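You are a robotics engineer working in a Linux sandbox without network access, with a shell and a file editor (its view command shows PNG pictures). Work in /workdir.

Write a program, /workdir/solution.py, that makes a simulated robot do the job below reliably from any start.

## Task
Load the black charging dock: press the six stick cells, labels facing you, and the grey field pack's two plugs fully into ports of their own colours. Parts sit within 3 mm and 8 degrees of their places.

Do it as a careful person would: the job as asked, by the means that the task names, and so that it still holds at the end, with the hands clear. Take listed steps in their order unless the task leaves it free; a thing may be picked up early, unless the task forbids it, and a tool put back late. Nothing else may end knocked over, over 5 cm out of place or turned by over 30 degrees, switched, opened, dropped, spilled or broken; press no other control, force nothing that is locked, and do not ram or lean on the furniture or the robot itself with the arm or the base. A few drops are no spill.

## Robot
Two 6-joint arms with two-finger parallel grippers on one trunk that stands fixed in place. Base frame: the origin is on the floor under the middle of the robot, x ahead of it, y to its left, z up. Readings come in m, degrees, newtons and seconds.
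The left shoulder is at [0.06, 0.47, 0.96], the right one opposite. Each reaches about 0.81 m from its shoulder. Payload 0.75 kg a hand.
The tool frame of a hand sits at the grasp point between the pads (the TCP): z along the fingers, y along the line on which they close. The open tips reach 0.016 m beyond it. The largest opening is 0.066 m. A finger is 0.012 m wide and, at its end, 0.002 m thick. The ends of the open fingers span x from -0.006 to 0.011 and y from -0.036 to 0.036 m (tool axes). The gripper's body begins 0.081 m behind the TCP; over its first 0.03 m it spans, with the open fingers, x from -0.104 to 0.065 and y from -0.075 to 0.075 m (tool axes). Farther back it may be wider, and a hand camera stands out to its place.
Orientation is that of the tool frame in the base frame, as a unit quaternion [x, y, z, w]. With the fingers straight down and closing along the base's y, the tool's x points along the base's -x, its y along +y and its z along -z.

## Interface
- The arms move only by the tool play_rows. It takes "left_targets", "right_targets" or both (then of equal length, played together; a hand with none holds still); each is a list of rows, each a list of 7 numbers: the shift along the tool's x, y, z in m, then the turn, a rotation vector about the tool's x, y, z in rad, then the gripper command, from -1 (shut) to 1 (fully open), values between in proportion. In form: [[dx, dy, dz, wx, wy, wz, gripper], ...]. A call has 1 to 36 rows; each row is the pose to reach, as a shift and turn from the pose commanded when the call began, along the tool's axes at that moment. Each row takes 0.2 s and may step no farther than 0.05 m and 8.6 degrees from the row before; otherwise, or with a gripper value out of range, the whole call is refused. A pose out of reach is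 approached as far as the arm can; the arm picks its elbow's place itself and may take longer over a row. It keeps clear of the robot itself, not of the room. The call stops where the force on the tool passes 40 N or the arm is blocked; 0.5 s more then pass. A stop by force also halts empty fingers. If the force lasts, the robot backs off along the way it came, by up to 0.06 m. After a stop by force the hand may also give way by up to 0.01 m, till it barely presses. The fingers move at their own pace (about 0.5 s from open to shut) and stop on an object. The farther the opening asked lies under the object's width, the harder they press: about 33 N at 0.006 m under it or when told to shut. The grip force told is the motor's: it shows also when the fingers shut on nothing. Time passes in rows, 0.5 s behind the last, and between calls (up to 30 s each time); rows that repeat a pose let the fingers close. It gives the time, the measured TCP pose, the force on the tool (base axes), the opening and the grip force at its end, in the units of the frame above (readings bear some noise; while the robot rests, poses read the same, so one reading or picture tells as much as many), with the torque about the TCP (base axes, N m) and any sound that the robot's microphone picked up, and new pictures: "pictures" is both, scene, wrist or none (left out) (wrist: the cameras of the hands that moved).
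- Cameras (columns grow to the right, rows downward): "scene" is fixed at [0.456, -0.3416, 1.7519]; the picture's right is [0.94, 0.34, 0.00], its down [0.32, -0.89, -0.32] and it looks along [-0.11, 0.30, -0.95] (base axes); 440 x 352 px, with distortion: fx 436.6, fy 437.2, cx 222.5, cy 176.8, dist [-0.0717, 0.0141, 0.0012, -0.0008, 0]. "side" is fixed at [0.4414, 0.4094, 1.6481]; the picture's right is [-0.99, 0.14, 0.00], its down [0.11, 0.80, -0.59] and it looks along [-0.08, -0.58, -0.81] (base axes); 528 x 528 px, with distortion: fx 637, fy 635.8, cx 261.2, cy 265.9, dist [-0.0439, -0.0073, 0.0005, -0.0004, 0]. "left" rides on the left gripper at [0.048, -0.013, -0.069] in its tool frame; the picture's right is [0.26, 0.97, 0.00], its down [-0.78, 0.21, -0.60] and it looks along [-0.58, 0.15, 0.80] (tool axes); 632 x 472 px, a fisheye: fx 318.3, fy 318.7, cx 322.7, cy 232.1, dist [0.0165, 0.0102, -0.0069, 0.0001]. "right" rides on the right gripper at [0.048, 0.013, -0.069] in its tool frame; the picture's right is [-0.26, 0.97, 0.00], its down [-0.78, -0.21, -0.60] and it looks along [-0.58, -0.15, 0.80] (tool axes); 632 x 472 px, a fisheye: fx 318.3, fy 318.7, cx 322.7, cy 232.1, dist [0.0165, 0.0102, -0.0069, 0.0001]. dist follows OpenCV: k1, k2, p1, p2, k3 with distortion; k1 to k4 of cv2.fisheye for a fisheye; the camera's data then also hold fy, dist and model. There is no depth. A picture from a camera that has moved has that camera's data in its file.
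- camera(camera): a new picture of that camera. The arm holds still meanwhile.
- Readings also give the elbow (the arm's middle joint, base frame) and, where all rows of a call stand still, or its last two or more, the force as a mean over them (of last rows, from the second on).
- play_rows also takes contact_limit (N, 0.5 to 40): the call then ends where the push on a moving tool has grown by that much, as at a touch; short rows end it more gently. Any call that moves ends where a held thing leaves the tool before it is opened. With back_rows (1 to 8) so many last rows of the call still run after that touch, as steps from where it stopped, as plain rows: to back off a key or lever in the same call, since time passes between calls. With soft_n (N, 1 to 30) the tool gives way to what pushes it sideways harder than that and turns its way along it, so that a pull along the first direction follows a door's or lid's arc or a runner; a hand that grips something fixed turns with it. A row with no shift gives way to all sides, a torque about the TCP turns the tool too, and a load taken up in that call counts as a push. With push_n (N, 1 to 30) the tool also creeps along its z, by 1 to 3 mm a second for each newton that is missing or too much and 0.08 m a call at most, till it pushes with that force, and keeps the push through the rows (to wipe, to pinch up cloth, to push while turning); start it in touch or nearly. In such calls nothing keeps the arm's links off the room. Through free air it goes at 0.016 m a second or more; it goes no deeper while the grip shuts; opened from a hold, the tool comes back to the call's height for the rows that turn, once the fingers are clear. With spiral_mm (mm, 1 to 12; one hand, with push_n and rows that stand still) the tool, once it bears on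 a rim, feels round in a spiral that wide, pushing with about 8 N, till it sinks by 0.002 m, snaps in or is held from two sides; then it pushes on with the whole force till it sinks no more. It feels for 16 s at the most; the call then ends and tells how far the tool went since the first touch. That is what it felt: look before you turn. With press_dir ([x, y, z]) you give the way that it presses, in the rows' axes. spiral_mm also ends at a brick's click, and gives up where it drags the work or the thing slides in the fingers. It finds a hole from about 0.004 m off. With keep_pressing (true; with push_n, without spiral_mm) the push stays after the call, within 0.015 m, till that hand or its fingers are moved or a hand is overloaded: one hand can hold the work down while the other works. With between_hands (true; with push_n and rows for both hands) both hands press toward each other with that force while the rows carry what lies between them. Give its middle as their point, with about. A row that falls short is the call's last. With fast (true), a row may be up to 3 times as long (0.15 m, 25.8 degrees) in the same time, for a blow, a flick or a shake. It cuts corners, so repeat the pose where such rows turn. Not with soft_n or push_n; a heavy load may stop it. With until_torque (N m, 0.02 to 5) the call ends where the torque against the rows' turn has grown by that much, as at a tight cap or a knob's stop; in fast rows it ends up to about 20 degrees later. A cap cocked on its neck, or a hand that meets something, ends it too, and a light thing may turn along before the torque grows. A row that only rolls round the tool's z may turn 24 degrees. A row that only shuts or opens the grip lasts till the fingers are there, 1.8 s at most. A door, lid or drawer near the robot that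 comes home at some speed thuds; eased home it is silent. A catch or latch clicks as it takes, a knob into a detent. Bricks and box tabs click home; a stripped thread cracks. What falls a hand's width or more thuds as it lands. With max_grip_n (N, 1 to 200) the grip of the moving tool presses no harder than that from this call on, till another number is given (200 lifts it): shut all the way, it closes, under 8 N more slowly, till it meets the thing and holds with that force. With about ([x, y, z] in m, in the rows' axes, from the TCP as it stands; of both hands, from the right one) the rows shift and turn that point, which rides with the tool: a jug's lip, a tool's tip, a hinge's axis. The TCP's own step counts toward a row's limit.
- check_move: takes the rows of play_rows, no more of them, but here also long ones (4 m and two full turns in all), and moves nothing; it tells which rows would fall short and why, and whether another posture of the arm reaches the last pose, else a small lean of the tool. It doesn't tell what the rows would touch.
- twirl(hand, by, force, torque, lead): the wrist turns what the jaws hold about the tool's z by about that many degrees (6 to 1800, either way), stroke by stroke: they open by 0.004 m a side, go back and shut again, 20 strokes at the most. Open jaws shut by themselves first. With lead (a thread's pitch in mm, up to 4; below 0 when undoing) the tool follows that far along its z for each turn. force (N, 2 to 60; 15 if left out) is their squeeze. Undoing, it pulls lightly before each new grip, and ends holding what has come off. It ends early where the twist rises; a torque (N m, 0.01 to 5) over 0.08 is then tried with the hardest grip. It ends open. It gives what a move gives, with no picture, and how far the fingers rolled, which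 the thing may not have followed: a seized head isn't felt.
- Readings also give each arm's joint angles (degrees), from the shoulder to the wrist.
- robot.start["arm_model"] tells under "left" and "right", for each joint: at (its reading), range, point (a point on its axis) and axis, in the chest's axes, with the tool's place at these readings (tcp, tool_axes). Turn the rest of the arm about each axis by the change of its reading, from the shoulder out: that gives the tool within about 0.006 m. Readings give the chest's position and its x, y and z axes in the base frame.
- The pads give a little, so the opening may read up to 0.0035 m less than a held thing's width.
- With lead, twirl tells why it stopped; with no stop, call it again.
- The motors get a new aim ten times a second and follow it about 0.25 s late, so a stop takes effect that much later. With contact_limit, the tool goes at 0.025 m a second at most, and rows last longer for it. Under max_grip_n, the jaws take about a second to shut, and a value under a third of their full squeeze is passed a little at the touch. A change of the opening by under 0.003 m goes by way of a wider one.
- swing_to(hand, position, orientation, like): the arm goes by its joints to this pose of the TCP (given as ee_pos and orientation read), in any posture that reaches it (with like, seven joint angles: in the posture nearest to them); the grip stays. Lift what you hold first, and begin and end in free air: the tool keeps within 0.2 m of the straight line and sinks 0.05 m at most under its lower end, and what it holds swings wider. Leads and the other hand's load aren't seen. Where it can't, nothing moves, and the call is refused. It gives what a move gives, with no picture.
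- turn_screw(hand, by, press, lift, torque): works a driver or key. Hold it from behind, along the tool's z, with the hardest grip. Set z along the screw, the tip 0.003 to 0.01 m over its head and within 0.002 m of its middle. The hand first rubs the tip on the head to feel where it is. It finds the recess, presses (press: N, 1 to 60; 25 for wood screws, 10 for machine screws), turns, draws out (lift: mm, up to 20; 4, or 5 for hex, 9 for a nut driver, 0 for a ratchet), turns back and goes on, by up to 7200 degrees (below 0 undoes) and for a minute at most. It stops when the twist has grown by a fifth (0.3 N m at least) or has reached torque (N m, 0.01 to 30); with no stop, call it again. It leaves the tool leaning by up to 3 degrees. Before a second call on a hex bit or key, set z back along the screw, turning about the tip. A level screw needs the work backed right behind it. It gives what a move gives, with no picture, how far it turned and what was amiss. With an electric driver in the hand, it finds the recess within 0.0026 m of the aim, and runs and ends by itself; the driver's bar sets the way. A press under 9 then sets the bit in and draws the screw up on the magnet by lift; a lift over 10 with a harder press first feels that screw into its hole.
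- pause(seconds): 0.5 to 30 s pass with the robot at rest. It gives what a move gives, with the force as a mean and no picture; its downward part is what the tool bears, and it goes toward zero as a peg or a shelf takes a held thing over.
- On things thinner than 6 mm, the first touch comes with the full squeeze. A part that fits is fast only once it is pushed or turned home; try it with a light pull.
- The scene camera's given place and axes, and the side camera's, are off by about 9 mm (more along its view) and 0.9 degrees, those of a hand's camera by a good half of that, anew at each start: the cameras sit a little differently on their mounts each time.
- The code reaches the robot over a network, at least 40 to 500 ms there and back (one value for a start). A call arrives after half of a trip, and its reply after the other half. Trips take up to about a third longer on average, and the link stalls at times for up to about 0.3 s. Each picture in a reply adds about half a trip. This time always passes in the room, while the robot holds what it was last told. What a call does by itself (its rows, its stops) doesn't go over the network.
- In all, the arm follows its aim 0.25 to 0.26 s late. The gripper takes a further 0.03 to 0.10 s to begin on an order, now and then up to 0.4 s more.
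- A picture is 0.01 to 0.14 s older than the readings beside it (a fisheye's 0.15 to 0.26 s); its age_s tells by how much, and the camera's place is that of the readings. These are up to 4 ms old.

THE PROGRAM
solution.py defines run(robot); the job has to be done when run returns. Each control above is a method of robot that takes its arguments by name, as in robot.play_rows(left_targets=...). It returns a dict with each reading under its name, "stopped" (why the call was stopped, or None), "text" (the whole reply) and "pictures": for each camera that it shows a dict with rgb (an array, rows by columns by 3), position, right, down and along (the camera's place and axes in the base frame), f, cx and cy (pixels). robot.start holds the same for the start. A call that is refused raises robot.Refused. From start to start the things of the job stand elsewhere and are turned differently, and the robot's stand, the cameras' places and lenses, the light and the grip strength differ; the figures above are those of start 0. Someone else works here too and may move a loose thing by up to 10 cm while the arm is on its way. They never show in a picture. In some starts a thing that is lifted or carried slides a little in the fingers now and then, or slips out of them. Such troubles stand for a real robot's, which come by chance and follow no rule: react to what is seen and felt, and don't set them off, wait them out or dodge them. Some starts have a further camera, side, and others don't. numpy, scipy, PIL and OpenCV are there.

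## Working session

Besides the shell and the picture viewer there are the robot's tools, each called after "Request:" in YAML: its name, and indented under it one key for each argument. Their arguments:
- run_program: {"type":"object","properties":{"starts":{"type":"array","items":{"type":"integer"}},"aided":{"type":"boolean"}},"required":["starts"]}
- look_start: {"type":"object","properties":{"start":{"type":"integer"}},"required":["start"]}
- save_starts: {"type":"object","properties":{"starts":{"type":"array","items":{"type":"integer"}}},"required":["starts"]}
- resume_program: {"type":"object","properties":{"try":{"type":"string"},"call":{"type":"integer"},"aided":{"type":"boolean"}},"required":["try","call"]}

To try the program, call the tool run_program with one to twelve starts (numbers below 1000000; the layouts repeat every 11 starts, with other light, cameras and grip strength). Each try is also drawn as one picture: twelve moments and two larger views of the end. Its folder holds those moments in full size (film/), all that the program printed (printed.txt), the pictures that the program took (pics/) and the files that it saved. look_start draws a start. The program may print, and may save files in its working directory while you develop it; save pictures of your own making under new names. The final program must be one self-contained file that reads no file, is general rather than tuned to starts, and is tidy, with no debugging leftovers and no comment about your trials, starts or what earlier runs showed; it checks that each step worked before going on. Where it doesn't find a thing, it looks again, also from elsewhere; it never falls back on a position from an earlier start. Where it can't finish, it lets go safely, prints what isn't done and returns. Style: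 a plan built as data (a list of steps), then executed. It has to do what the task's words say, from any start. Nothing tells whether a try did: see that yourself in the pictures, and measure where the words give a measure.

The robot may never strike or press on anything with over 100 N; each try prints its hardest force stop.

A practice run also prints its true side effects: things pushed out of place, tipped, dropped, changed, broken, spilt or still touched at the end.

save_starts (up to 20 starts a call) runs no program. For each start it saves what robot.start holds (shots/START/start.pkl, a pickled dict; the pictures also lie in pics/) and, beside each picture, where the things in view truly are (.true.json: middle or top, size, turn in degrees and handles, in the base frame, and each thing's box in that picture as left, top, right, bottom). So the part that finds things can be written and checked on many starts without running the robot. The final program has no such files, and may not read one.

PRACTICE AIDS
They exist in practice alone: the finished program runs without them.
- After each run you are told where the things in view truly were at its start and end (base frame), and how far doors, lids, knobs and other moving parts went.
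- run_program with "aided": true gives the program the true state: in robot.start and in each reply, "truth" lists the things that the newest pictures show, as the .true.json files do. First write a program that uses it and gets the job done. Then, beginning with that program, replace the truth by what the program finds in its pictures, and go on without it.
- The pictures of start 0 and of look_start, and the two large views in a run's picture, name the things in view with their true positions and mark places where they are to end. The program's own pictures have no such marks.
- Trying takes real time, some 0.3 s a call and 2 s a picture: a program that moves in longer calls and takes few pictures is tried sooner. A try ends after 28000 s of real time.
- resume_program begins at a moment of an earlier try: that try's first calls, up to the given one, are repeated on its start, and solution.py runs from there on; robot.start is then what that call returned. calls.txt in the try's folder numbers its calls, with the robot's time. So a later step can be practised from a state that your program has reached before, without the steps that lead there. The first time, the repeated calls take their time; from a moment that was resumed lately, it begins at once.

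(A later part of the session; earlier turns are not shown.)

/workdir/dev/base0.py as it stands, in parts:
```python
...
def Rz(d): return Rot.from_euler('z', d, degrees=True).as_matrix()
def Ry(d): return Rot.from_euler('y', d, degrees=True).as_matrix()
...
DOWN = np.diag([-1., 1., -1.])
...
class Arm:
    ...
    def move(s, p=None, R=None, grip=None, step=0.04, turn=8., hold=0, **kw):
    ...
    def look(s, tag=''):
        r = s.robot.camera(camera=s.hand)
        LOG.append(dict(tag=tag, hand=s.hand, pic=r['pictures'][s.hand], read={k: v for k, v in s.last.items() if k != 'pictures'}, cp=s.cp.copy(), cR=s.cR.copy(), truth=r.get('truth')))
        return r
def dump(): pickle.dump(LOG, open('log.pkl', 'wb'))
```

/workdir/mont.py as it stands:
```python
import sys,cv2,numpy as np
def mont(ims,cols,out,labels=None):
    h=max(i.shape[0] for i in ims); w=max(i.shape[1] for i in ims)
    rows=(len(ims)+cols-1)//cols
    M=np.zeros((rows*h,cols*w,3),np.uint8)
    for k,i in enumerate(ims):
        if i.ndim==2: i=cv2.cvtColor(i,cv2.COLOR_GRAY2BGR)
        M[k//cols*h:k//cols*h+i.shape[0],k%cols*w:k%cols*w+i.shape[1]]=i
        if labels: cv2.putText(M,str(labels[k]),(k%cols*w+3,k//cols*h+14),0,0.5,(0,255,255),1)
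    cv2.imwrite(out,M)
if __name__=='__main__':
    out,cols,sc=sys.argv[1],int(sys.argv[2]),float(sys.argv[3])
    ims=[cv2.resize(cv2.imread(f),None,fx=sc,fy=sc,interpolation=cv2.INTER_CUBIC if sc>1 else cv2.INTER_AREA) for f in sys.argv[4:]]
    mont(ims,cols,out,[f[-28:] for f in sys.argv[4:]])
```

View /workdir/v/a.png

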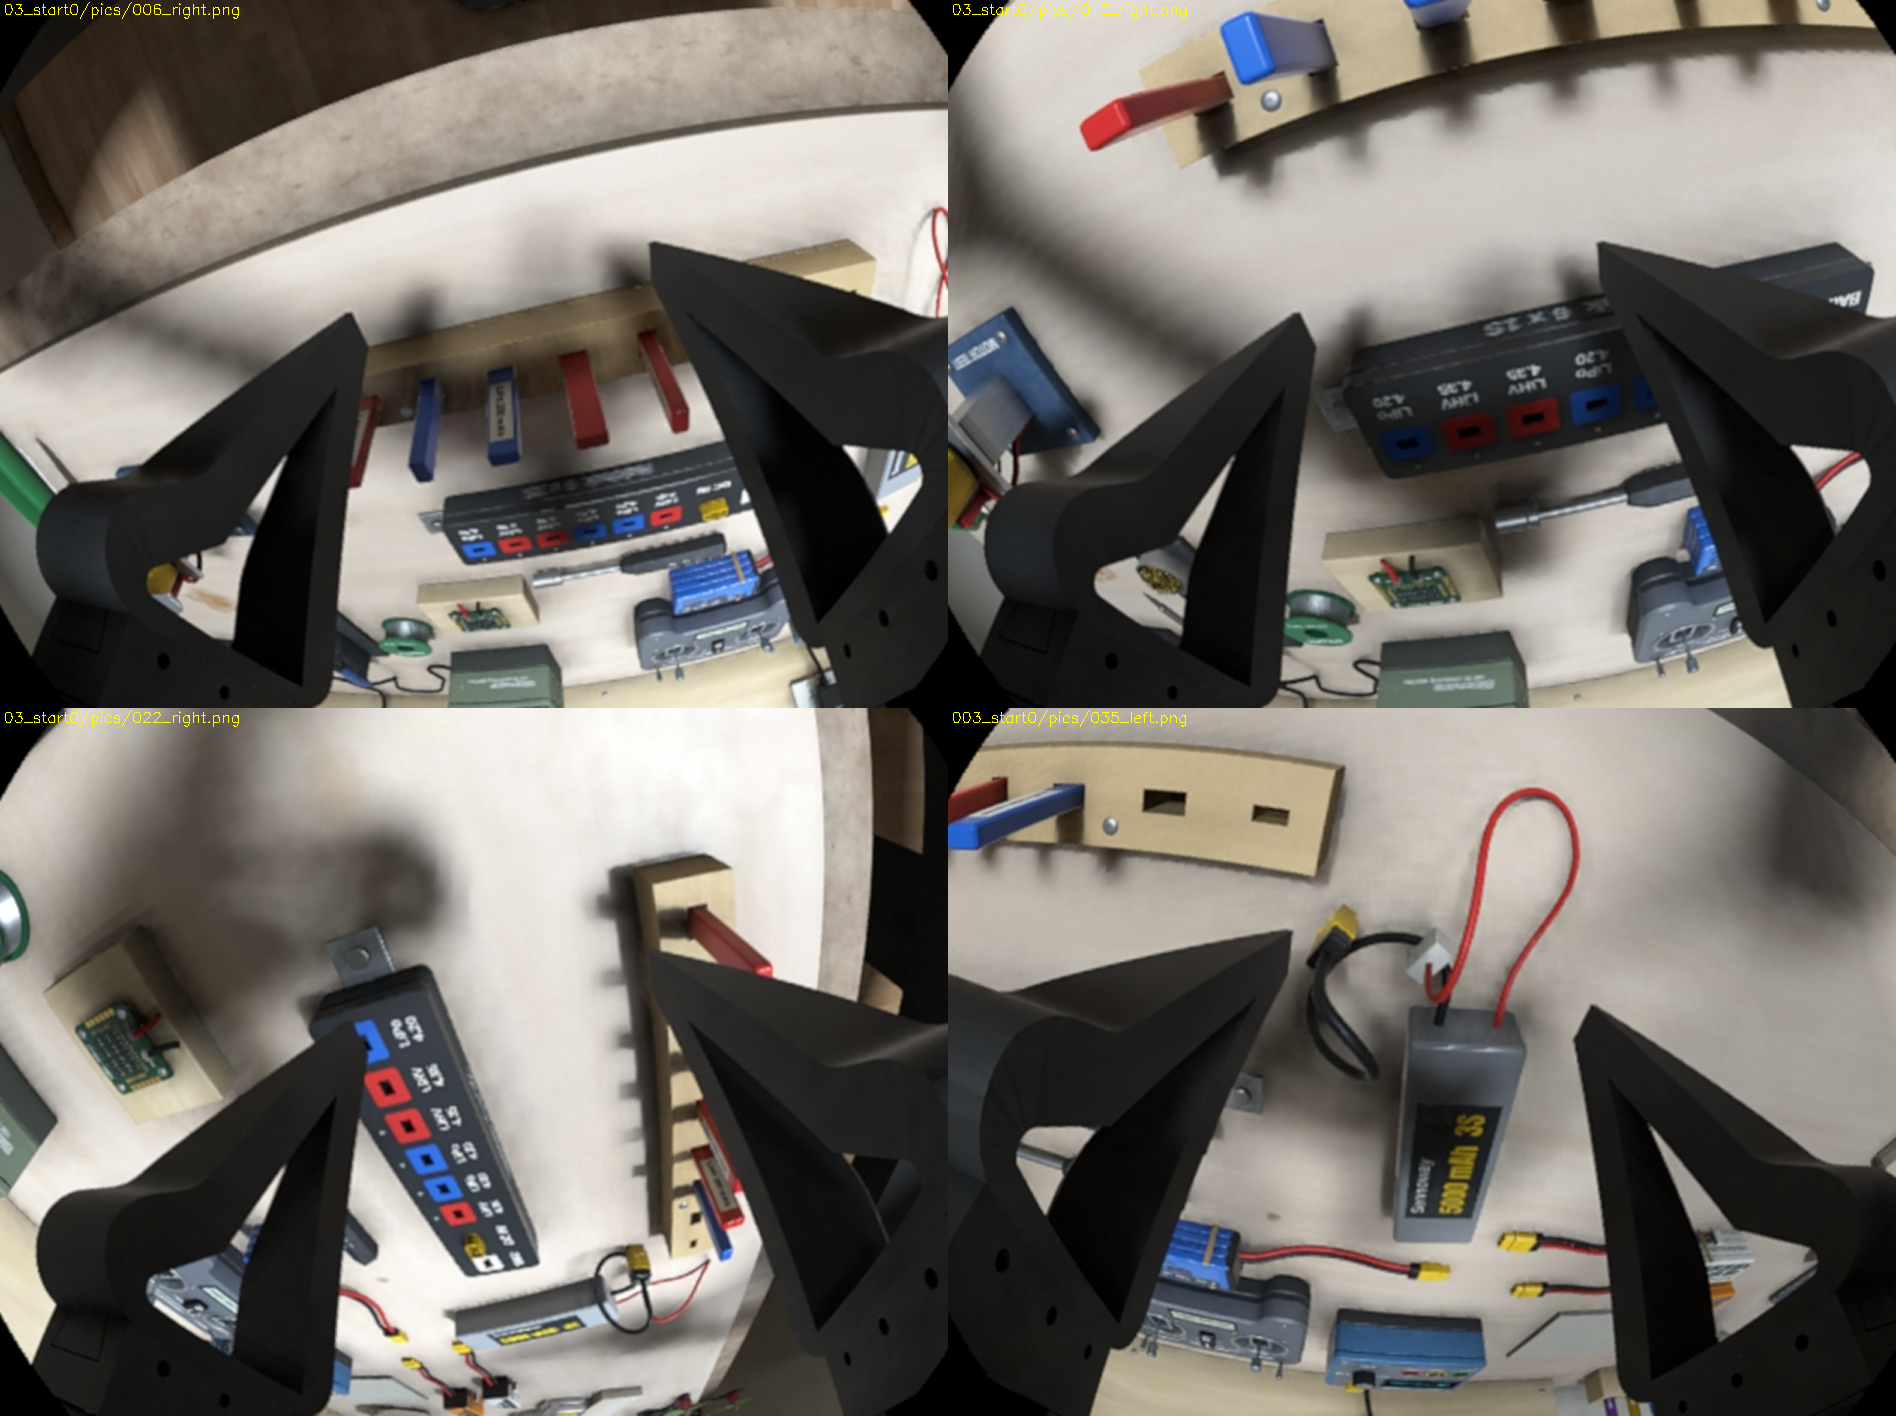

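View /workdir/v/b.png

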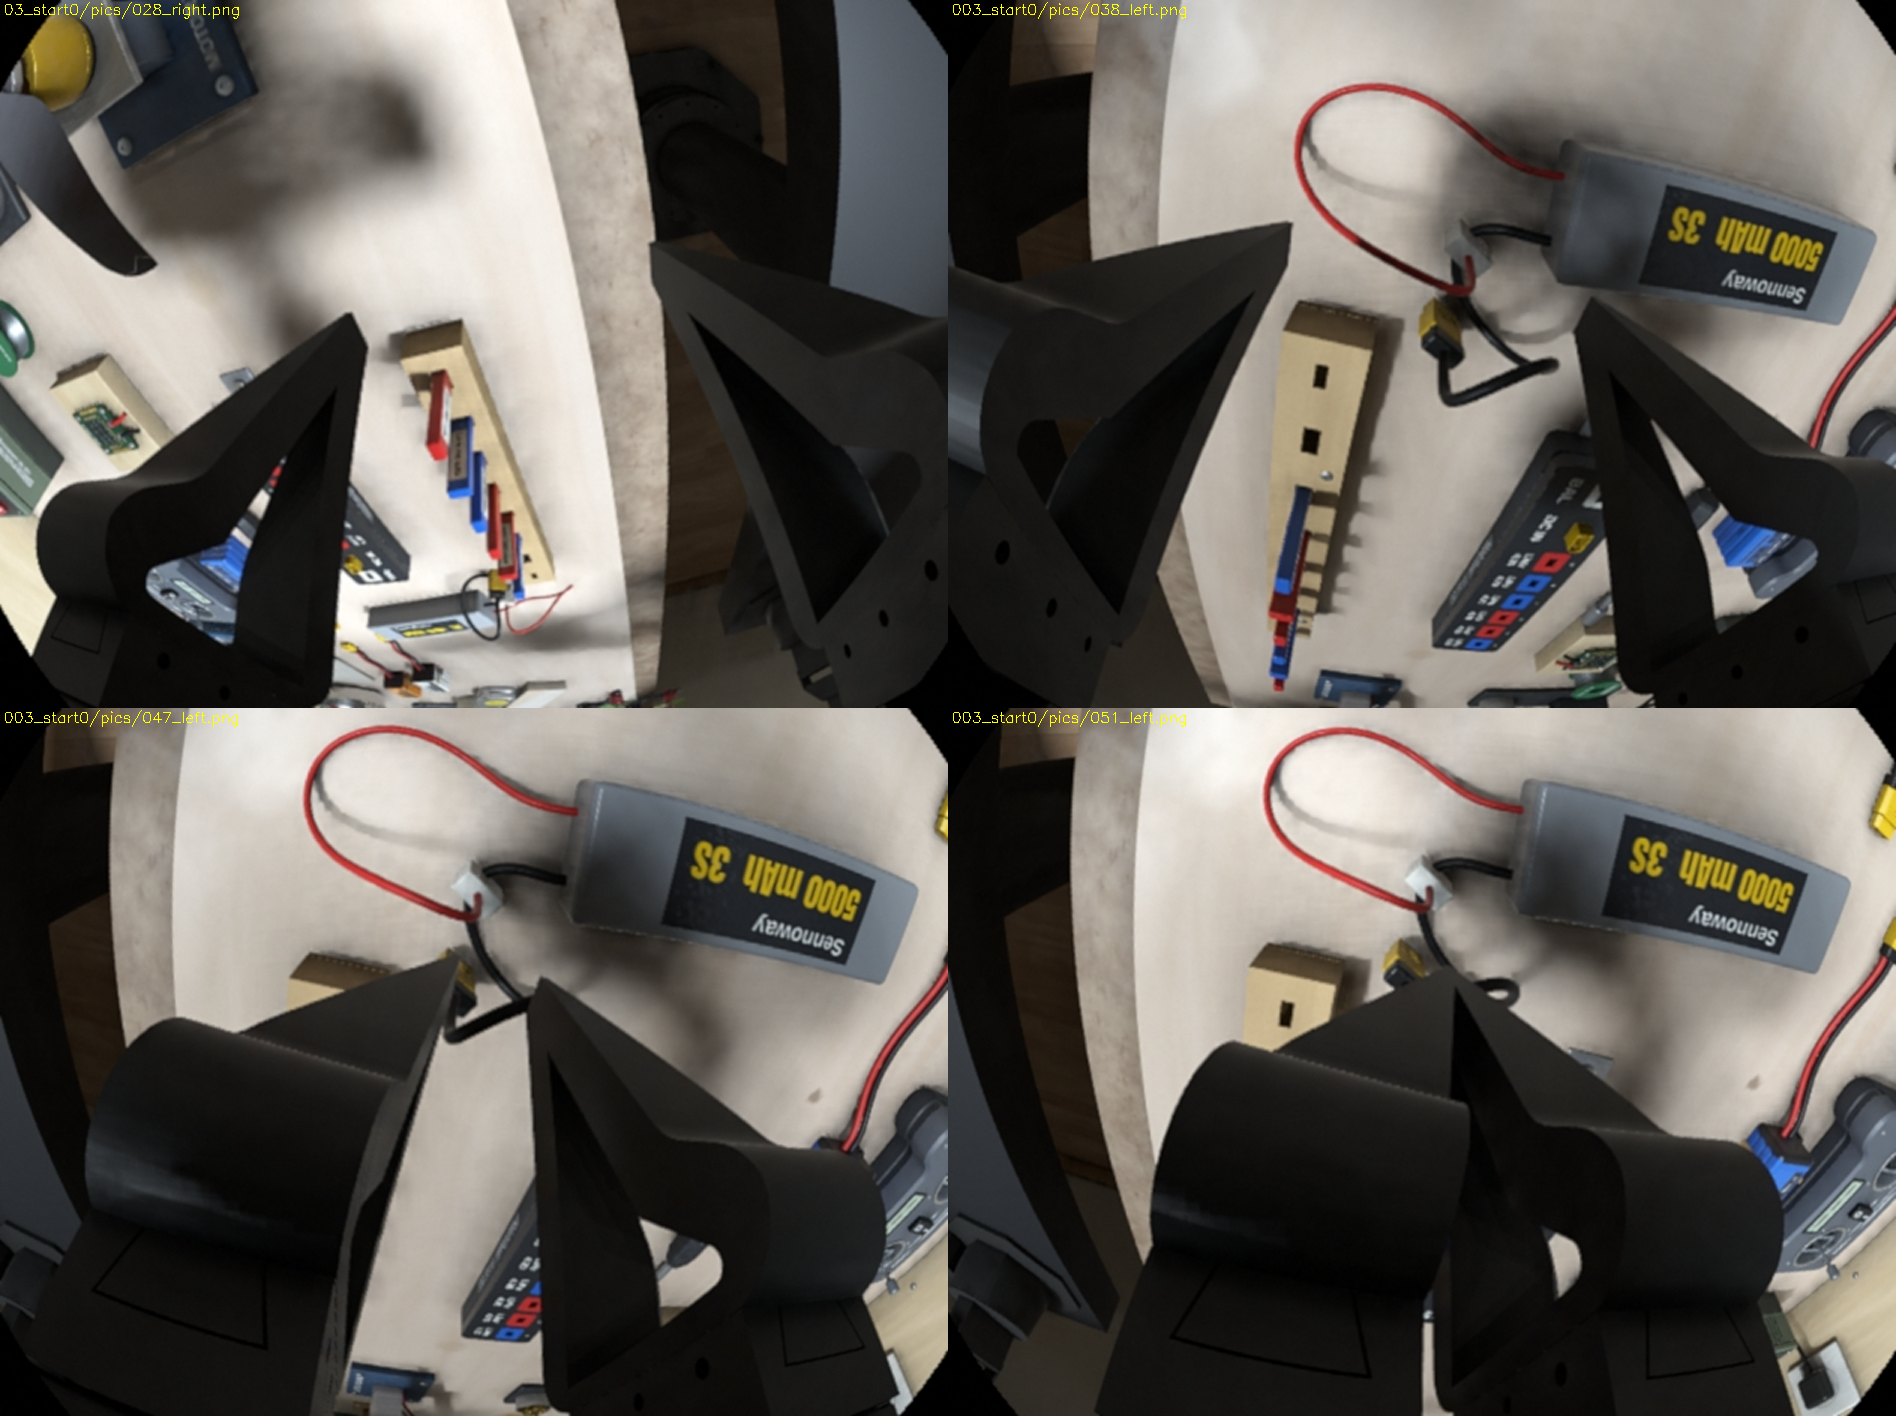

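```bash
cd /workdir
cat > dev/geo.py <<'E'
import numpy as np, cv2, pickle, json, glob
from scipy.spatial.transform import Rotation as Rot
def camR(c): 
    M=np.array([c['right'],c['down'],c['along']],float).T
    u,_,vt=np.linalg.svd(M); return u@vt
def proj_cam(c,X):
    X=np.atleast_2d(X); d=c['dist']
    if c['model']=='fisheye':
        r=np.hypot(X[:,0],X[:,1])+1e-12; t=np.arctan2(r,X[:,2]); t2=t*t
        td=t*(1+t2*(d[0]+t2*(d[1]+t2*(d[2]+t2*d[3]))))
        x,y=X[:,0]*td/r,X[:,1]*td/r
    else:
        a,b=X[:,0]/X[:,2],X[:,1]/X[:,2]; r2=a*a+b*b; k=1+r2*(d[0]+r2*(d[1]+r2*d[4]))
        x=a*k+2*d[2]*a*b+d[3]*(r2+2*a*a); y=b*k+d[2]*(r2+2*b*b)+2*d[3]*a*b
    return np.stack([c['f']*x+c['cx'],c['fy']*y+c['cy']],1)
def proj(c,P,R=None,t=None):
    R=camR(c) if R is None else R; t=np.array(c['position']) if t is None else t
    return proj_cam(c,(np.atleast_2d(P)-t)@R)
def ortho(c,z,x0,x1,y0,y1,res=0.0005,R=None,t=None):
    xs=np.arange(x1,x0,-res); ys=np.arange(y1,y0,-res)
    X,Y=np.meshgrid(xs,ys,indexing='ij')
    uv=proj(c,np.stack([X.ravel(),Y.ravel(),np.full(X.size,z)],1),R,t).astype(np.float32).reshape(*X.shape,2)
    return cv2.remap(c['rgb'],uv[...,0],uv[...,1],cv2.INTER_CUBIC)
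def bgr(i): return np.ascontiguousarray(i[...,::-1])
E
cat > dev/kin0.py <<'E'
import numpy as np
from scipy.spatial.transform import Rotation as Rot
class Kin:
    def __init__(s,m,chest):
        s.k=[0,1,3,4,5,6]
        s.at=np.array(m['at'])[s.k]; s.rng=np.array(m['range'])[s.k]; s.pt=np.array(m['point'])[s.k]+chest; s.ax=np.array(m['axis'])[s.k]
        s.ax/=np.linalg.norm(s.ax,axis=1)[:,None]
        s.tcp=np.array(m['tcp'])+chest; s.R0=np.array(m['tool_axes']).T
    def fk(s,q):
        R=np.eye(3);t=np.zeros(3);pts=[];axs=[]
        for a,p,d in zip(s.ax,s.pt,np.radians(q-s.at)):
            pts.append(R@p+t);axs.append(R@a)
            Q=Rot.from_rotvec(a*d).as_matrix(); t=t+R@(p-Q@p); R=R@Q
        return R@s.tcp+t,R@s.R0,np.array(pts),np.array(axs)
    def ik(s,p,R,q):
        q=np.array(q,float)
        for i in range(100):
            a,B,pts,axs=s.fk(q)
            e=np.r_[p-a,0.3*Rot.from_matrix(R@B.T).as_rotvec()]
            if np.linalg.norm(e)<1e-4: break
            J=np.vstack([np.cross(axs,a-pts).T,0.3*axs.T])
            dq=np.degrees(np.linalg.solve(J.T@J+1e-4*np.eye(6),J.T@e)); dq*=min(1,20/np.abs(dq).max())
            q=np.clip(q+dq,s.rng[:,0],s.rng[:,1])
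        return q,np.linalg.norm(e)
E
cat > dev/t1.py <<'E'
import sys; sys.path.insert(0,'/workdir/dev'); sys.path.insert(0,'/workdir')
from geo import *; from kin0 import *; from mont import mont
from base0 import Rz,Ry,DOWN
L=pickle.load(open('runs/003_start0/log.pkl','rb'))
ims=[]
for e in L:
    if e['tag'] in 'a b c d e h i k'.split():
        ims.append(bgr(ortho(e['pic'],0.898,0.38,0.62,-0.25,0.15,0.0006)))
mont(ims,3,'v/a.png')
s=pickle.load(open('shots/0/start.pkl','rb'))
def tilt(az,t): return Rz(az)@Ry(-t)@DOWN
print(tilt(0,45))
for h in('left','right'):
    K=Kin(s['arm_model'][h],np.array(s['chest position']))
    for p in ([0.55,-0.17,0.95],[0.55,-0.06,0.95],[0.55,0,0.91],[0.55,0.03,0.91],[0.435,-0.062,0.93],[0.335,0.01,0.93],[0.335,0.138,0.93]):
        for az in (0,90 if h=='right' else -90):
            out=[]
            for t in (30,45,60):
                q,e=K.ik(np.array(p),tilt(az,t),K.at); out.append(np.round(q).astype(int).tolist() if e<1e-3 else None)
            print(h,p,az,out)
E
python3 dev/t1.py
```

```text
[[-0.70710678  0.          0.70710678]
 [ 0.          1.          0.        ]
 [-0.70710678  0.         -0.70710678]]
left [0.55, -0.17, 0.95] 0 [None, None, None]
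left [0.55, -0.17, 0.95] -90 [None, None, None]
left [0.55, -0.06, 0.95] 0 [None, None, None]
left [0.55, -0.06, 0.95] -90 [None, None, None]
left [0.55, 0, 0.91] 0 [None, [53, 58, 35, -40, 62, 65], [56, 54, 51, -64, 53, 87]]
left [0.55, 0, 0.91] -90 [None, [34, 60, 31, 40, 66, -65], [31, 56, 48, 63, 56, -87]]
left [0.55, 0.03, 0.91] 0 [[48, 60, 26, -23, 75, 51], [52, 50, 51, -42, 55, 69], [54, 48, 63, -68, 49, 93]]
left [0.55, 0.03, 0.91] -90 [None, [31, 54, 44, 43, 63, -72], [29, 52, 56, 65, 57, -92]]
left [0.435, -0.062, 0.93] 0 [None, [66, 56, 36, -43, 72, 74], [69, 53, 49, -62, 66, 90]]
left [0.435, -0.062, 0.93] -90 [[49, 52, 38, 21, 68, -45], [46, 43, 59, 40, 49, -63], [44, 41, 72, 70, 42, -91]]
left [0.335, 0.01, 0.93] 0 [[69, 31, 76, -31, 65, 80], [74, 30, 83, -50, 63, 96], [77, 33, 88, -68, 66, 112]]
left [0.335, 0.01, 0.93] -90 [[53, 23, 88, 25, 47, -51], [49, 20, 99, 53, 35, -79], [46, 21, 108, 90, 37, -116]]
left [0.335, 0.138, 0.93] 0 [[62, 10, 108, -34, 52, 81], [68, 10, 115, -57, 51, 104], [73, 14, 120, -77, 58, 125]]
left [0.335, 0.138, 0.93] -90 [[40, 8, 112, 33, 45, -70], [35, 7, 120, 61, 42, -99], [30, 10, 126, 87, 49, -127]]
right [0.55, -0.17, 0.95] 0 [[38, 30, 74, -22, 54, 47], [41, 25, 87, -46, 40, 69], [43, 25, 97, -81, 37, 104]]
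right [0.55, -0.17, 0.95] 90 [[22, 38, 59, 29, 73, -74], [18, 36, 69, 47, 67, -88], [15, 37, 75, 66, 67, -103]]
right [0.55, -0.06, 0.95] 0 [[46, 49, 38, -22, 72, 49], [50, 41, 59, -41, 55, 67], [52, 40, 71, -67, 48, 91]]
right [0.55, -0.06, 0.95] 90 [[32, 57, 24, 25, 83, -57], [29, 47, 48, 43, 66, -73], [26, 45, 60, 64, 60, -91]]
right [0.55, 0, 0.91] 0 [None, [53, 58, 36, -40, 62, 65], [56, 54, 51, -64, 53, 87]]
right [0.55, 0, 0.91] 90 [None, [34, 60, 31, 40, 66, -65], [31, 56, 48, 63, 56, -87]]
right [0.55, 0.03, 0.91] 0 [None, None, [58, 63, 34, -59, 59, 79]]
right [0.55, 0.03, 0.91] 90 [None, None, [34, 61, 36, 59, 57, -79]]
right [0.435, -0.062, 0.93] 0 [[56, 31, 76, -29, 59, 68], [60, 29, 85, -51, 52, 88], [64, 30, 92, -74, 54, 110]]
right [0.435, -0.062, 0.93] 90 [[39, 29, 78, 28, 56, -63], [35, 27, 88, 51, 48, -85], [32, 28, 96, 78, 49, -110]]
right [0.335, 0.01, 0.93] 0 [[70, 35, 69, -30, 68, 79], [74, 34, 76, -49, 65, 94], [78, 36, 81, -67, 67, 109]]
right [0.335, 0.01, 0.93] 90 [[54, 26, 83, 23, 48, -48], [51, 23, 95, 51, 35, -75], [48, 23, 104, 89, 35, -113]]
right [0.335, 0.138, 0.93] 0 [None, None, None]
right [0.335, 0.138, 0.93] 90 [[62, 54, 33, 15, 67, -31], [59, 43, 59, 33, 41, -49], [58, 40, 73, 70, 29, -85]]
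```

View /workdir/v/a.png

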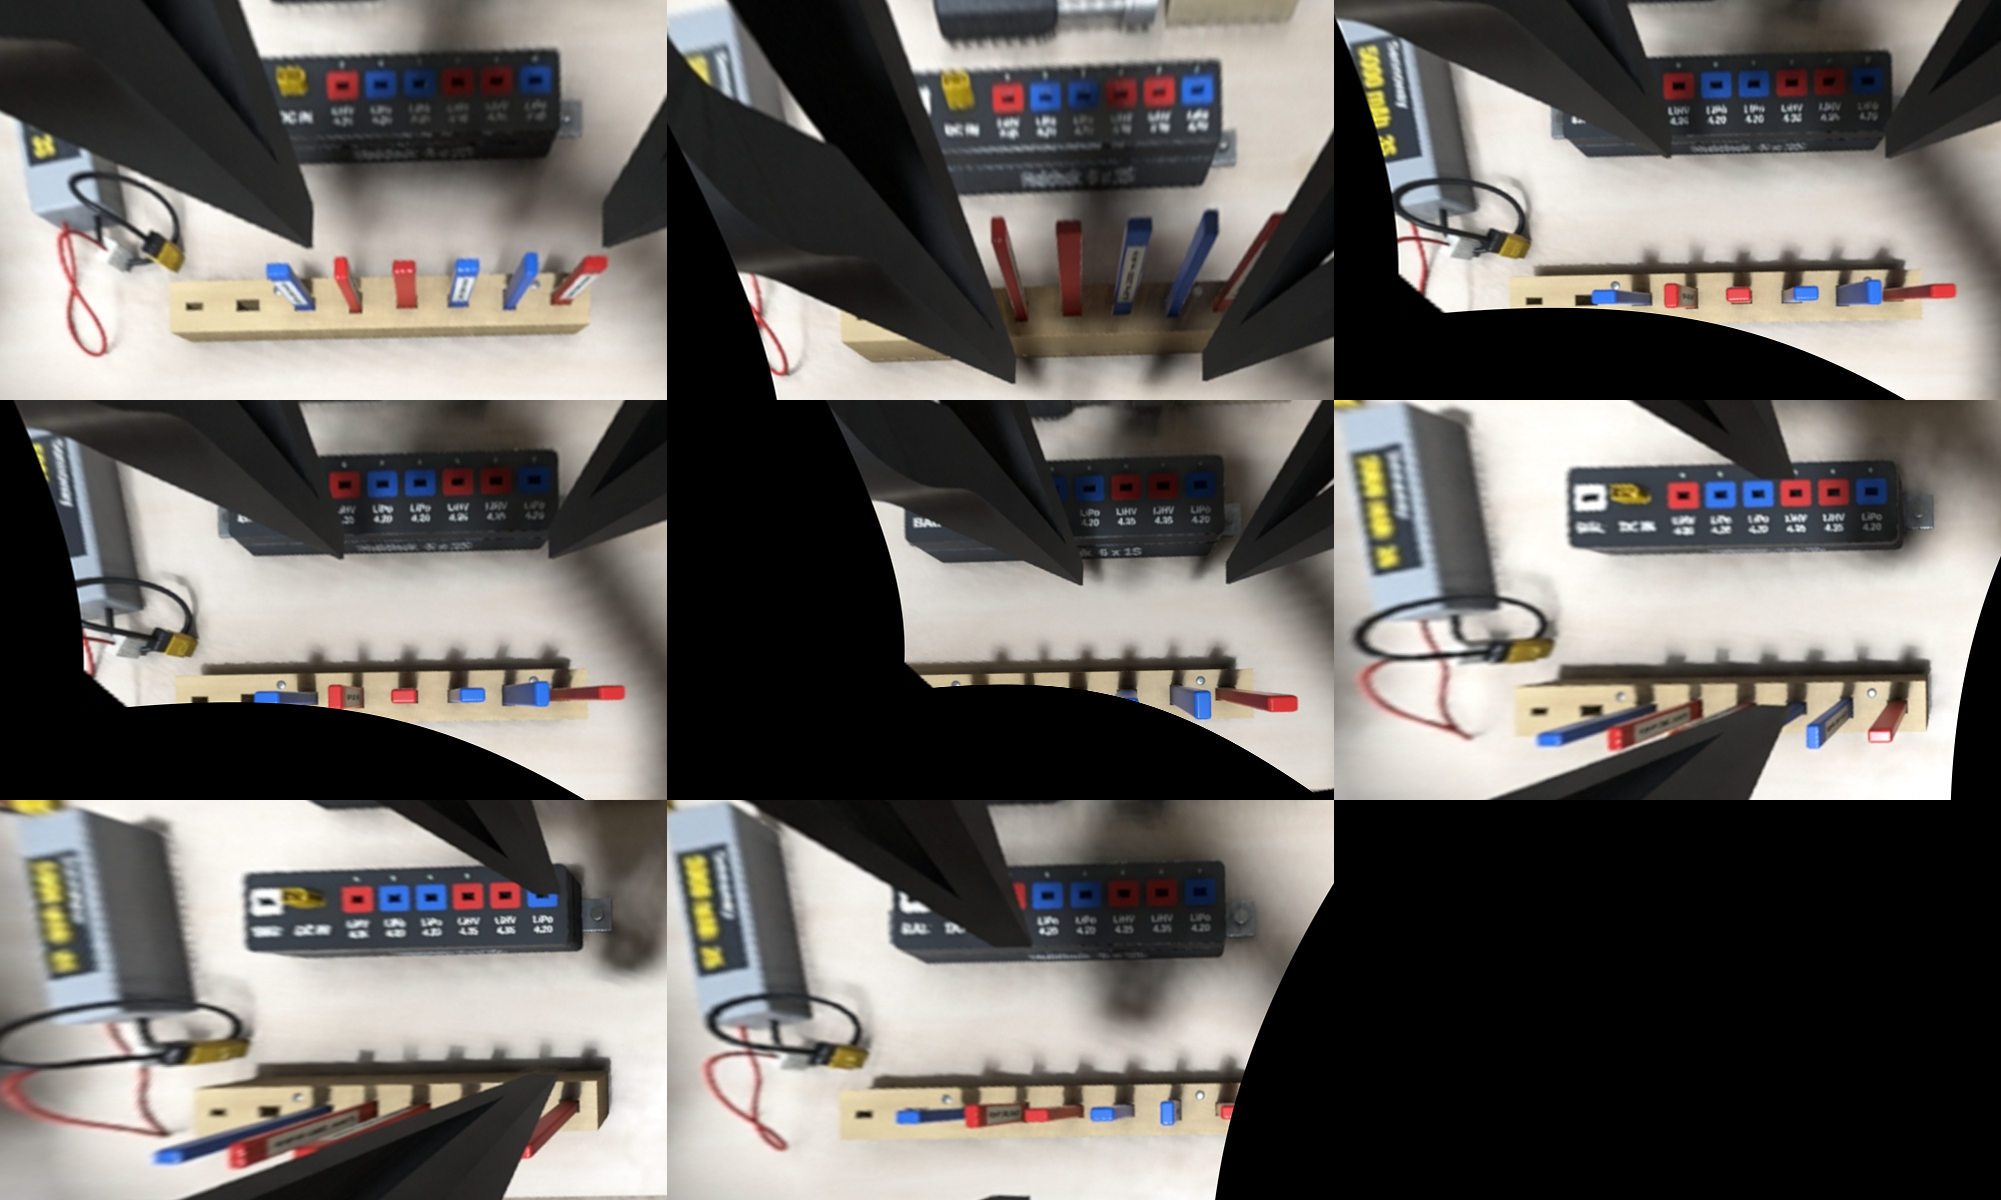

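```bash
cd /workdir; cat > dev/e2.py <<'E'
def tilt(az,t): return Rz(az)@Ry(-t)@DOWN
def run(robot):
    L, R = Arm(robot, 'left'), Arm(robot, 'right')
    r = L.move([0.3, 0.3, 1.15], DOWN)
    def go(a, p, Rm, tag, fix=0, **kw):
        r = a.move(p, Rm, hold=1, **kw)
        for k in range(fix):
            e = np.array(p) - a.p
            r = a.move(a.cp + e, Rot.from_matrix(Rm @ a.R.T).as_matrix() @ a.cR, hold=1)
            print('   fix', np.round((a.p - p) * 1e3, 1))
        print(tag, 'err mm', np.round((a.p - a.cp) * 1e3, 1), 'deg', np.round(np.degrees(Rot.from_matrix(a.R @ a.cR.T).as_rotvec()), 2), a.f, r[a.hand + '_joint angles'], r['time_s'])
        return a.look(tag)
    go(R, [0.45, -0.12, 1.08], tilt(0, 45), 'a')
    go(R, [0.45, -0.12, 1.0], tilt(0, 55), 'a2')
    go(R, [0.566, -0.12, 1.0], tilt(0, 55), 'b')
    go(R, [0.566, -0.12, 0.975], tilt(0, 45), 'c')
    go(R, [0.566, -0.06, 0.975], tilt(0, 55), 'd')
    go(R, [0.60, -0.15, 0.975], tilt(0, 55), 'e')
    go(R, [0.566, -0.10, 0.98], tilt(45, 50), 'f')
    go(R, [0.566, -0.06, 0.96], tilt(90, 50), 'g')
    go(R, [0.566, -0.02, 0.93], tilt(90, 55), 'h')
    go(R, [0.50, -0.12, 1.03], tilt(90, 50), 'i')
    go(R, [0.40, -0.19, 1.0], tilt(0, 50), 'j')
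    go(R, [0.40, -0.19, 0.95], tilt(0, 50), 'k', fix=2)
    go(R, [0.435, -0.19, 0.926], tilt(0, 50), 'l', fix=3, grip=-0.1)
    r = R.move(grip=-1, hold=3); print(r['text']); R.look('m')
    go(R, R.cp + [0, 0, 0.05], R.cR, 'n')
    go(R, R.cp + [0.05, 0, 0.02], R.cR, 'o')
    go(R, [0.566, -0.165, 0.985], R.cR, 'p')
    go(R, [0.45, -0.22, 1.08], R.cR, 'q')
    go(L, [0.45, 0.09, 1.03], tilt(-45, 50), 'r')
    go(L, [0.57, 0.02, 0.98], tilt(-90, 55), 's')
    go(L, [0.57, 0.0, 0.945], tilt(-90, 55), 't')
    go(L, [0.57, 0.02, 1.0], tilt(-45, 55), 'u')
    go(L, [0.57, 0.02, 0.97], tilt(0, 55), 'v')
    go(L, [0.49, 0.08, 0.98], tilt(0, 55), 'w')
    go(L, [0.49, 0.08, 0.95], tilt(-28, 55), 'x')
    go(L, [0.48, 0.07, 0.95], tilt(-75, 55), 'y')
    go(L, [0.47, 0.07, 0.95], tilt(-118, 45), 'z')
    dump()
E
cat dev/base0.py dev/e2.py > solution.py
```

```text
(no output)
```

Request:
run_program:
  starts: [0]
  aided: true

```text
start 0: the program ran to its end; ended at 52 s after 60 calls; force stops 0; side effects: stickcell is still touched; picture: runs/004_start0/film.png
truly, at the start (base frame, m): stick cell middle [0.435, -0.094, 0.906], turned 90.0 degrees; stick cell middle [0.435, -0.03, 0.906], turned -90.0 degrees; stick cell middle [0.435, -0.126, 0.906], turned -90.0 degrees; stick cell middle [0.435, -0.19, 0.906], turned -90.0 degrees; stick cell middle [0.435, -0.062, 0.906], turned 0.0 degrees; stick cell middle [0.435, -0.158, 0.906], turned 0.0 degrees; field pack plug middle [0.474, 0.064, 0.882], turned -28.0 degrees; balance plug middle [0.473, 0.097, 0.879], turned -31.0 degrees; balance lead middle [0.447, 0.116, 0.888]; field pack lead middle [0.487, 0.078, 0.897]; spinner middle [0.51, -0.395, 0.998], turned -90.0 degrees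; cracked airscrew middle [0.51, -0.395, 0.971], turned -65.0 degrees; field pack middle [0.564, 0.13, 0.882], turned -170.0 degrees; nut driver middle [0.655, -0.08, 0.877], turned 180.0 degrees
truly, at the end (base frame, m): stick cell middle [0.435, -0.094, 0.906], turned 90.0 degrees; stick cell middle [0.435, -0.03, 0.906], turned -90.0 degrees; stick cell middle [0.435, -0.126, 0.906], turned -90.0 degrees; stick cell middle [0.452, -0.217, 1.053], turned -90.0 degrees; stick cell middle [0.435, -0.062, 0.906], turned 0.0 degrees; stick cell middle [0.435, -0.158, 0.906], turned 0.0 degrees; field pack plug middle [0.474, 0.064, 0.882], turned -28.0 degrees; balance plug middle [0.473, 0.097, 0.879], turned -31.0 degrees; field pack lead middle [0.487, 0.078, 0.897]; balance lead middle [0.447, 0.116, 0.888]; field pack middle [0.564, 0.13, 0.882], turned -170.0 degrees; spinner middle [0.51, -0.395, 0.998], turned -90.0 degrees; cracked airscrew middle [0.51, -0.395, 0.971], turned -65.0 degrees; nut driver middle [0.655, -0.08, 0.877], turned 180.0 degrees; blue battery plus lead middle [0.703, 0.087, 0.872]; white battery plug middle [0.657, 0.21, 0.872], turned 179.0 degrees
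truly, parts that move: pitch stick turns from 0 (shut) to 27 (open) degrees: -0 at the start, -0 to -0 on the way, -0 at the end; roll gimbal turns from 0 (shut) to 25 (open) degrees: 0 at the start, 0 to 0 on the way, 0 at the end
.6 0.6]
   fix [0.8 0.7 0. ]
l err mm [-0.7 -0.3  2.4] deg [ 0.51 -0.07 -0.27] [-4.4 -4.9  1.5] [51.5, 12.4, 0.0, 115.8, -70.4, 39.4, 104.4] 29.2
time_s: 30.9
left_ee_pos: [0.3008, 0.301, 1.1488]
left_orientation: [-0.002, 1.0, -0.003, -0.004]
left_ft_force: [4.1, -2.9, 3.3]
left_mean force: [3.7, -2.82, 2.43]
left_torque: [0.04, 0.04, 0.0]
left_width: 0.0665
left_grip_force: 0.2
left_joint angles: [34.7, -10.0, 0.0, 84.0, 0.6, 106.2, 35.0]
left_elbow: [0.0676, 0.468, 1.2653]
right_ee_pos: [0.4358, -0.1894, 0.9258]
right_orientation: [0.0, 0.907, -0.001, 0.421]
right_ft_force: [-4.1, -6.2, 0.8]
right_mean force: [-4.61, -6.44, 0.89]
right_torque: [0.08, -0.01, 0.19]
right_width: 0.0109
right_grip_force: 33.2
right_joint angles: [51.5, 12.4, 0.0, 115.7, -70.2, 39.5, 104.0]
right_elbow: [0.1358, -0.3758, 1.2415]
right joints allow a turn about the tool's z of: [70.0, -280.0]
chest position: [-0.0001, 0.0, 0.9602]
chest axes: [[1.0, 0.0, 0.0], [0.0, 1.0, 0.0], [0.0, 0.0, 1.0]]
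n err mm [ -0.8  -0.6 -14.8] deg [-1.34  1.16 -0.12] [ 0.7 -0.5 -6.6] [51.5, 9.1, 0.0, 112.2, -61.1, 43.1, 91.7] 32.2
o err mm [-2.2 -1.2  0.6] deg [-0.06  0.14 -0.15] [-7.6 -7.5 -0.6] [45.9, 11.0, 0.0, 102.5, -55.2, 42.1, 80.3] 33.4
p err mm [-2.5  1.4  0.7] deg [0.21 0.14 0.1 ] [-9.7 -8.5 -2.1] [41.0, 24.9, 0.0, 83.0, -48.6, 41.7, 69.3] 34.9
q err mm [ 4.3  3.8 -7.7] deg [-0.47  0.65 -0.09] [7.  7.2 0.9] [46.4, -0.2, 0.0, 101.2, -45.6, 50.9, 66.7] 36.6
r err mm [-2.8  2.8  7.4] deg [-0.55 -0.08  0.16] [-2.2  1.8  2.7] [43.9, 7.6, 0.0, 98.7, 2.2, 23.4, -2.3] 39.2
s err mm [-1.8  0.4  2.5] deg [-0.27  0.32 -0.08] [-17.    8.4  -0.8] [29.3, 57.2, 0.0, 28.2, 50.0, 69.4, -68.3] 41.3
t err mm [1.  1.2 5.4] deg [-0.31  0.07  0.14] [-14.4   9.   -0.6] [30.8, 64.0, 0.0, 21.0, 49.4, 68.2, -66.9] 42.6
u err mm [  2.    0.4 -22.5] deg [ 1.19  1.93 -0.04] [ 14.  -10.1  -0.2] [40.0, 37.4, 0.0, 64.8, 9.9, 25.5, -11.6] 44.6
v err mm [-0.2  1.   4.3] deg [-0.51  0.23 -0.01] [-11.2  14.2  -1.4] [52.3, 49.7, 0.0, 44.0, -49.6, 57.4, 69.4] 46.9
w err mm [  1.4   0.8 -15.5] deg [1.12 1.25 0.58] [  8.  -11.8  -1.9] [55.5, 29.1, 0.0, 82.5, -60.2, 51.1, 88.4] 48.3
x err mm [ -0.2   0.  -13.9] deg [0.65 1.18 0.25] [ 7.4 -8.2 -5.2] [47.6, 23.0, 0.0, 98.8, -68.8, 17.1, 79.9] 50.0
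y err mm [  6.2   6.6 -14.2] deg [ 0.99  0.37 34.37] [ 5.8 -8.9 -4.2] [43.6, 21.8, 0.0, 101.1, -39.3, 4.1, 40.8] 51.1
z err mm [ 14.6   6.4 -15. ] deg [-9.07 -1.89 76.32] [ 3.8 -4.  -4.6] [43.4, 21.7, 0.0, 101.2, -26.0, 4.0, 26.8] 52.2
```

```bash
cd /workdir; grep -E "err mm|fix" runs/004_start0/printed.txt | head -20; cat > dev/show.py <<'E'
import sys; sys.path.insert(0,'/workdir/dev'); sys.path.insert(0,'/workdir')
from geo import *; from mont import mont
L=pickle.load(open(sys.argv[1]+'/log.pkl','rb')); out=sys.argv[2]; cols=int(sys.argv[3]); sc=float(sys.argv[4])
ims=[];lab=[]
for a in sys.argv[5:]:
    t=a.split(':'); e=L[int(t[0])] if t[0].isdigit() else [x for x in L if x['tag']==t[0]][0]
    im=bgr(e['pic']['rgb'])
    if len(t)>1: x0,y0,x1,y1=map(int,t[1].split(',')); im=im[y0:y1,x0:x1]
    ims.append(cv2.resize(im,None,fx=sc,fy=sc,interpolation=cv2.INTER_CUBIC if sc>=1 else cv2.INTER_AREA)); lab.append(t[0]+' '+e['tag'])
mont(ims,cols,out,lab)
E
python3 dev/show.py runs/004_start0 v/a.png 3 1 b d e h l m n o p;python3 dev/show.py runs/004_start0 v/b.png 3 1 r s t v w x
```

```text
a err mm [-0.9 -0.2  5.7] deg [ 0.45  0.08 -0.19] [-0.3 -0.7  2.6] [54.6, 13.6, 0.0, 78.4, -39.6, 64.2, 65.1] 4.2
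a2 err mm [ 1.3 -0.6  7.6] deg [ 0.67 -0.18 -0.3 ] [0.8 1.9 3.5] [57.0, 15.5, 0.0, 96.2, -62.1, 51.0, 91.8] 5.7
b err mm [-2.1 -1.7  0.9] deg [ 0.    0.23 -0.26] [-9.7 -9.5 -0.5] [45.7, 29.1, 0.0, 75.9, -55.0, 45.7, 75.6] 7.1
c err mm [-1.3  0.6  1.6] deg [ 0.42 -0.03  0.18] [-11.1 -10.   -2.4] [43.8, 32.3, 0.0, 69.9, -39.7, 49.2, 62.7] 8.4
d err mm [-0.1 -2.1  1.2] deg [-0.05  0.23  0.1 ] [ -9.5 -11.7  -0.2] [49.9, 40.1, 0.0, 61.5, -53.5, 50.8, 74.7] 9.7
e err mm [ -0.5   1.2 -20.2] deg [-0.82  1.51 -0.17] [10.5  9.7 -1.5] [40.5, 33.8, 0.0, 76.2, -56.4, 39.5, 75.7] 11.1
f err mm [ -1.9   0.1 -17.8] deg [-0.86  1.73  0.1 ] [-3.4 -1.3 -4.3] [33.4, 28.6, 0.0, 80.7, 22.1, 24.8, -27.6] 13.2
g err mm [-0.8  0.2  0.3] deg [-0.06  0.07  0.03] [-18.5  -7.8  -1.4] [27.0, 49.8, 0.0, 43.8, 47.7, 67.3, -74.7] 15.4
h err mm [-0.4 -1.3 -0.3] deg [-0.35  0.51 -0.1 ] [-15.5  -8.6   0.3] [29.4, 56.5, 0.0, 39.4, 53.2, 62.9, -76.8] 16.7
i err mm [  3.9   2.1 -16.1] deg [-0.42  1.31  0.07] [13.   6.5 -0.4] [24.1, 28.2, 0.0, 71.9, 50.1, 66.1, -81.0] 18.4
j err mm [-1.4 -2.2  1.3] deg [ 0.26  0.1  -0.01] [-3.3 -7.9 -0.6] [56.2, 0.7, 0.0, 114.8, -57.9, 48.4, 90.6] 21.9
   fix [ 0.6  0.  -0.3]
   fix [-1.3  0.2 -3. ]
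k err mm [0.7 0.7 3.6] deg [ 0.61 -0.16 -0.22] [0.8 1.2 1.7] [56.2, 6.4, 0.0, 119.3, -66.1, 43.6, 102.2] 25.1
   fix [0.5 0.4 0.4]
   fix [0.7 0.6 0.6]
   fix [0.8 0.7 0. ]
l err mm [-0.7 -0.3  2.4] deg [ 0.51 -0.07 -0.27] [-4.4 -4.9  1.5] [51.5, 12.4, 0.0, 115.8, -70.4, 39.4, 104.4] 29.2
n err mm [ -0.8  -0.6 -14.8] deg [-1.34  1.16 -0.12] [ 0.7 -0.5 -6.6] [51.5, 9.1, 0.0, 112.2, -61.1, 43.1, 91.7] 32.2
o err mm [-2.2 -1.2  0.6] deg [-0.06  0.14 -0.15] [-7.6 -7.5 -0.6] [45.9, 11.0, 0.0, 102.5, -55.2, 42.1, 80.3] 33.4
```

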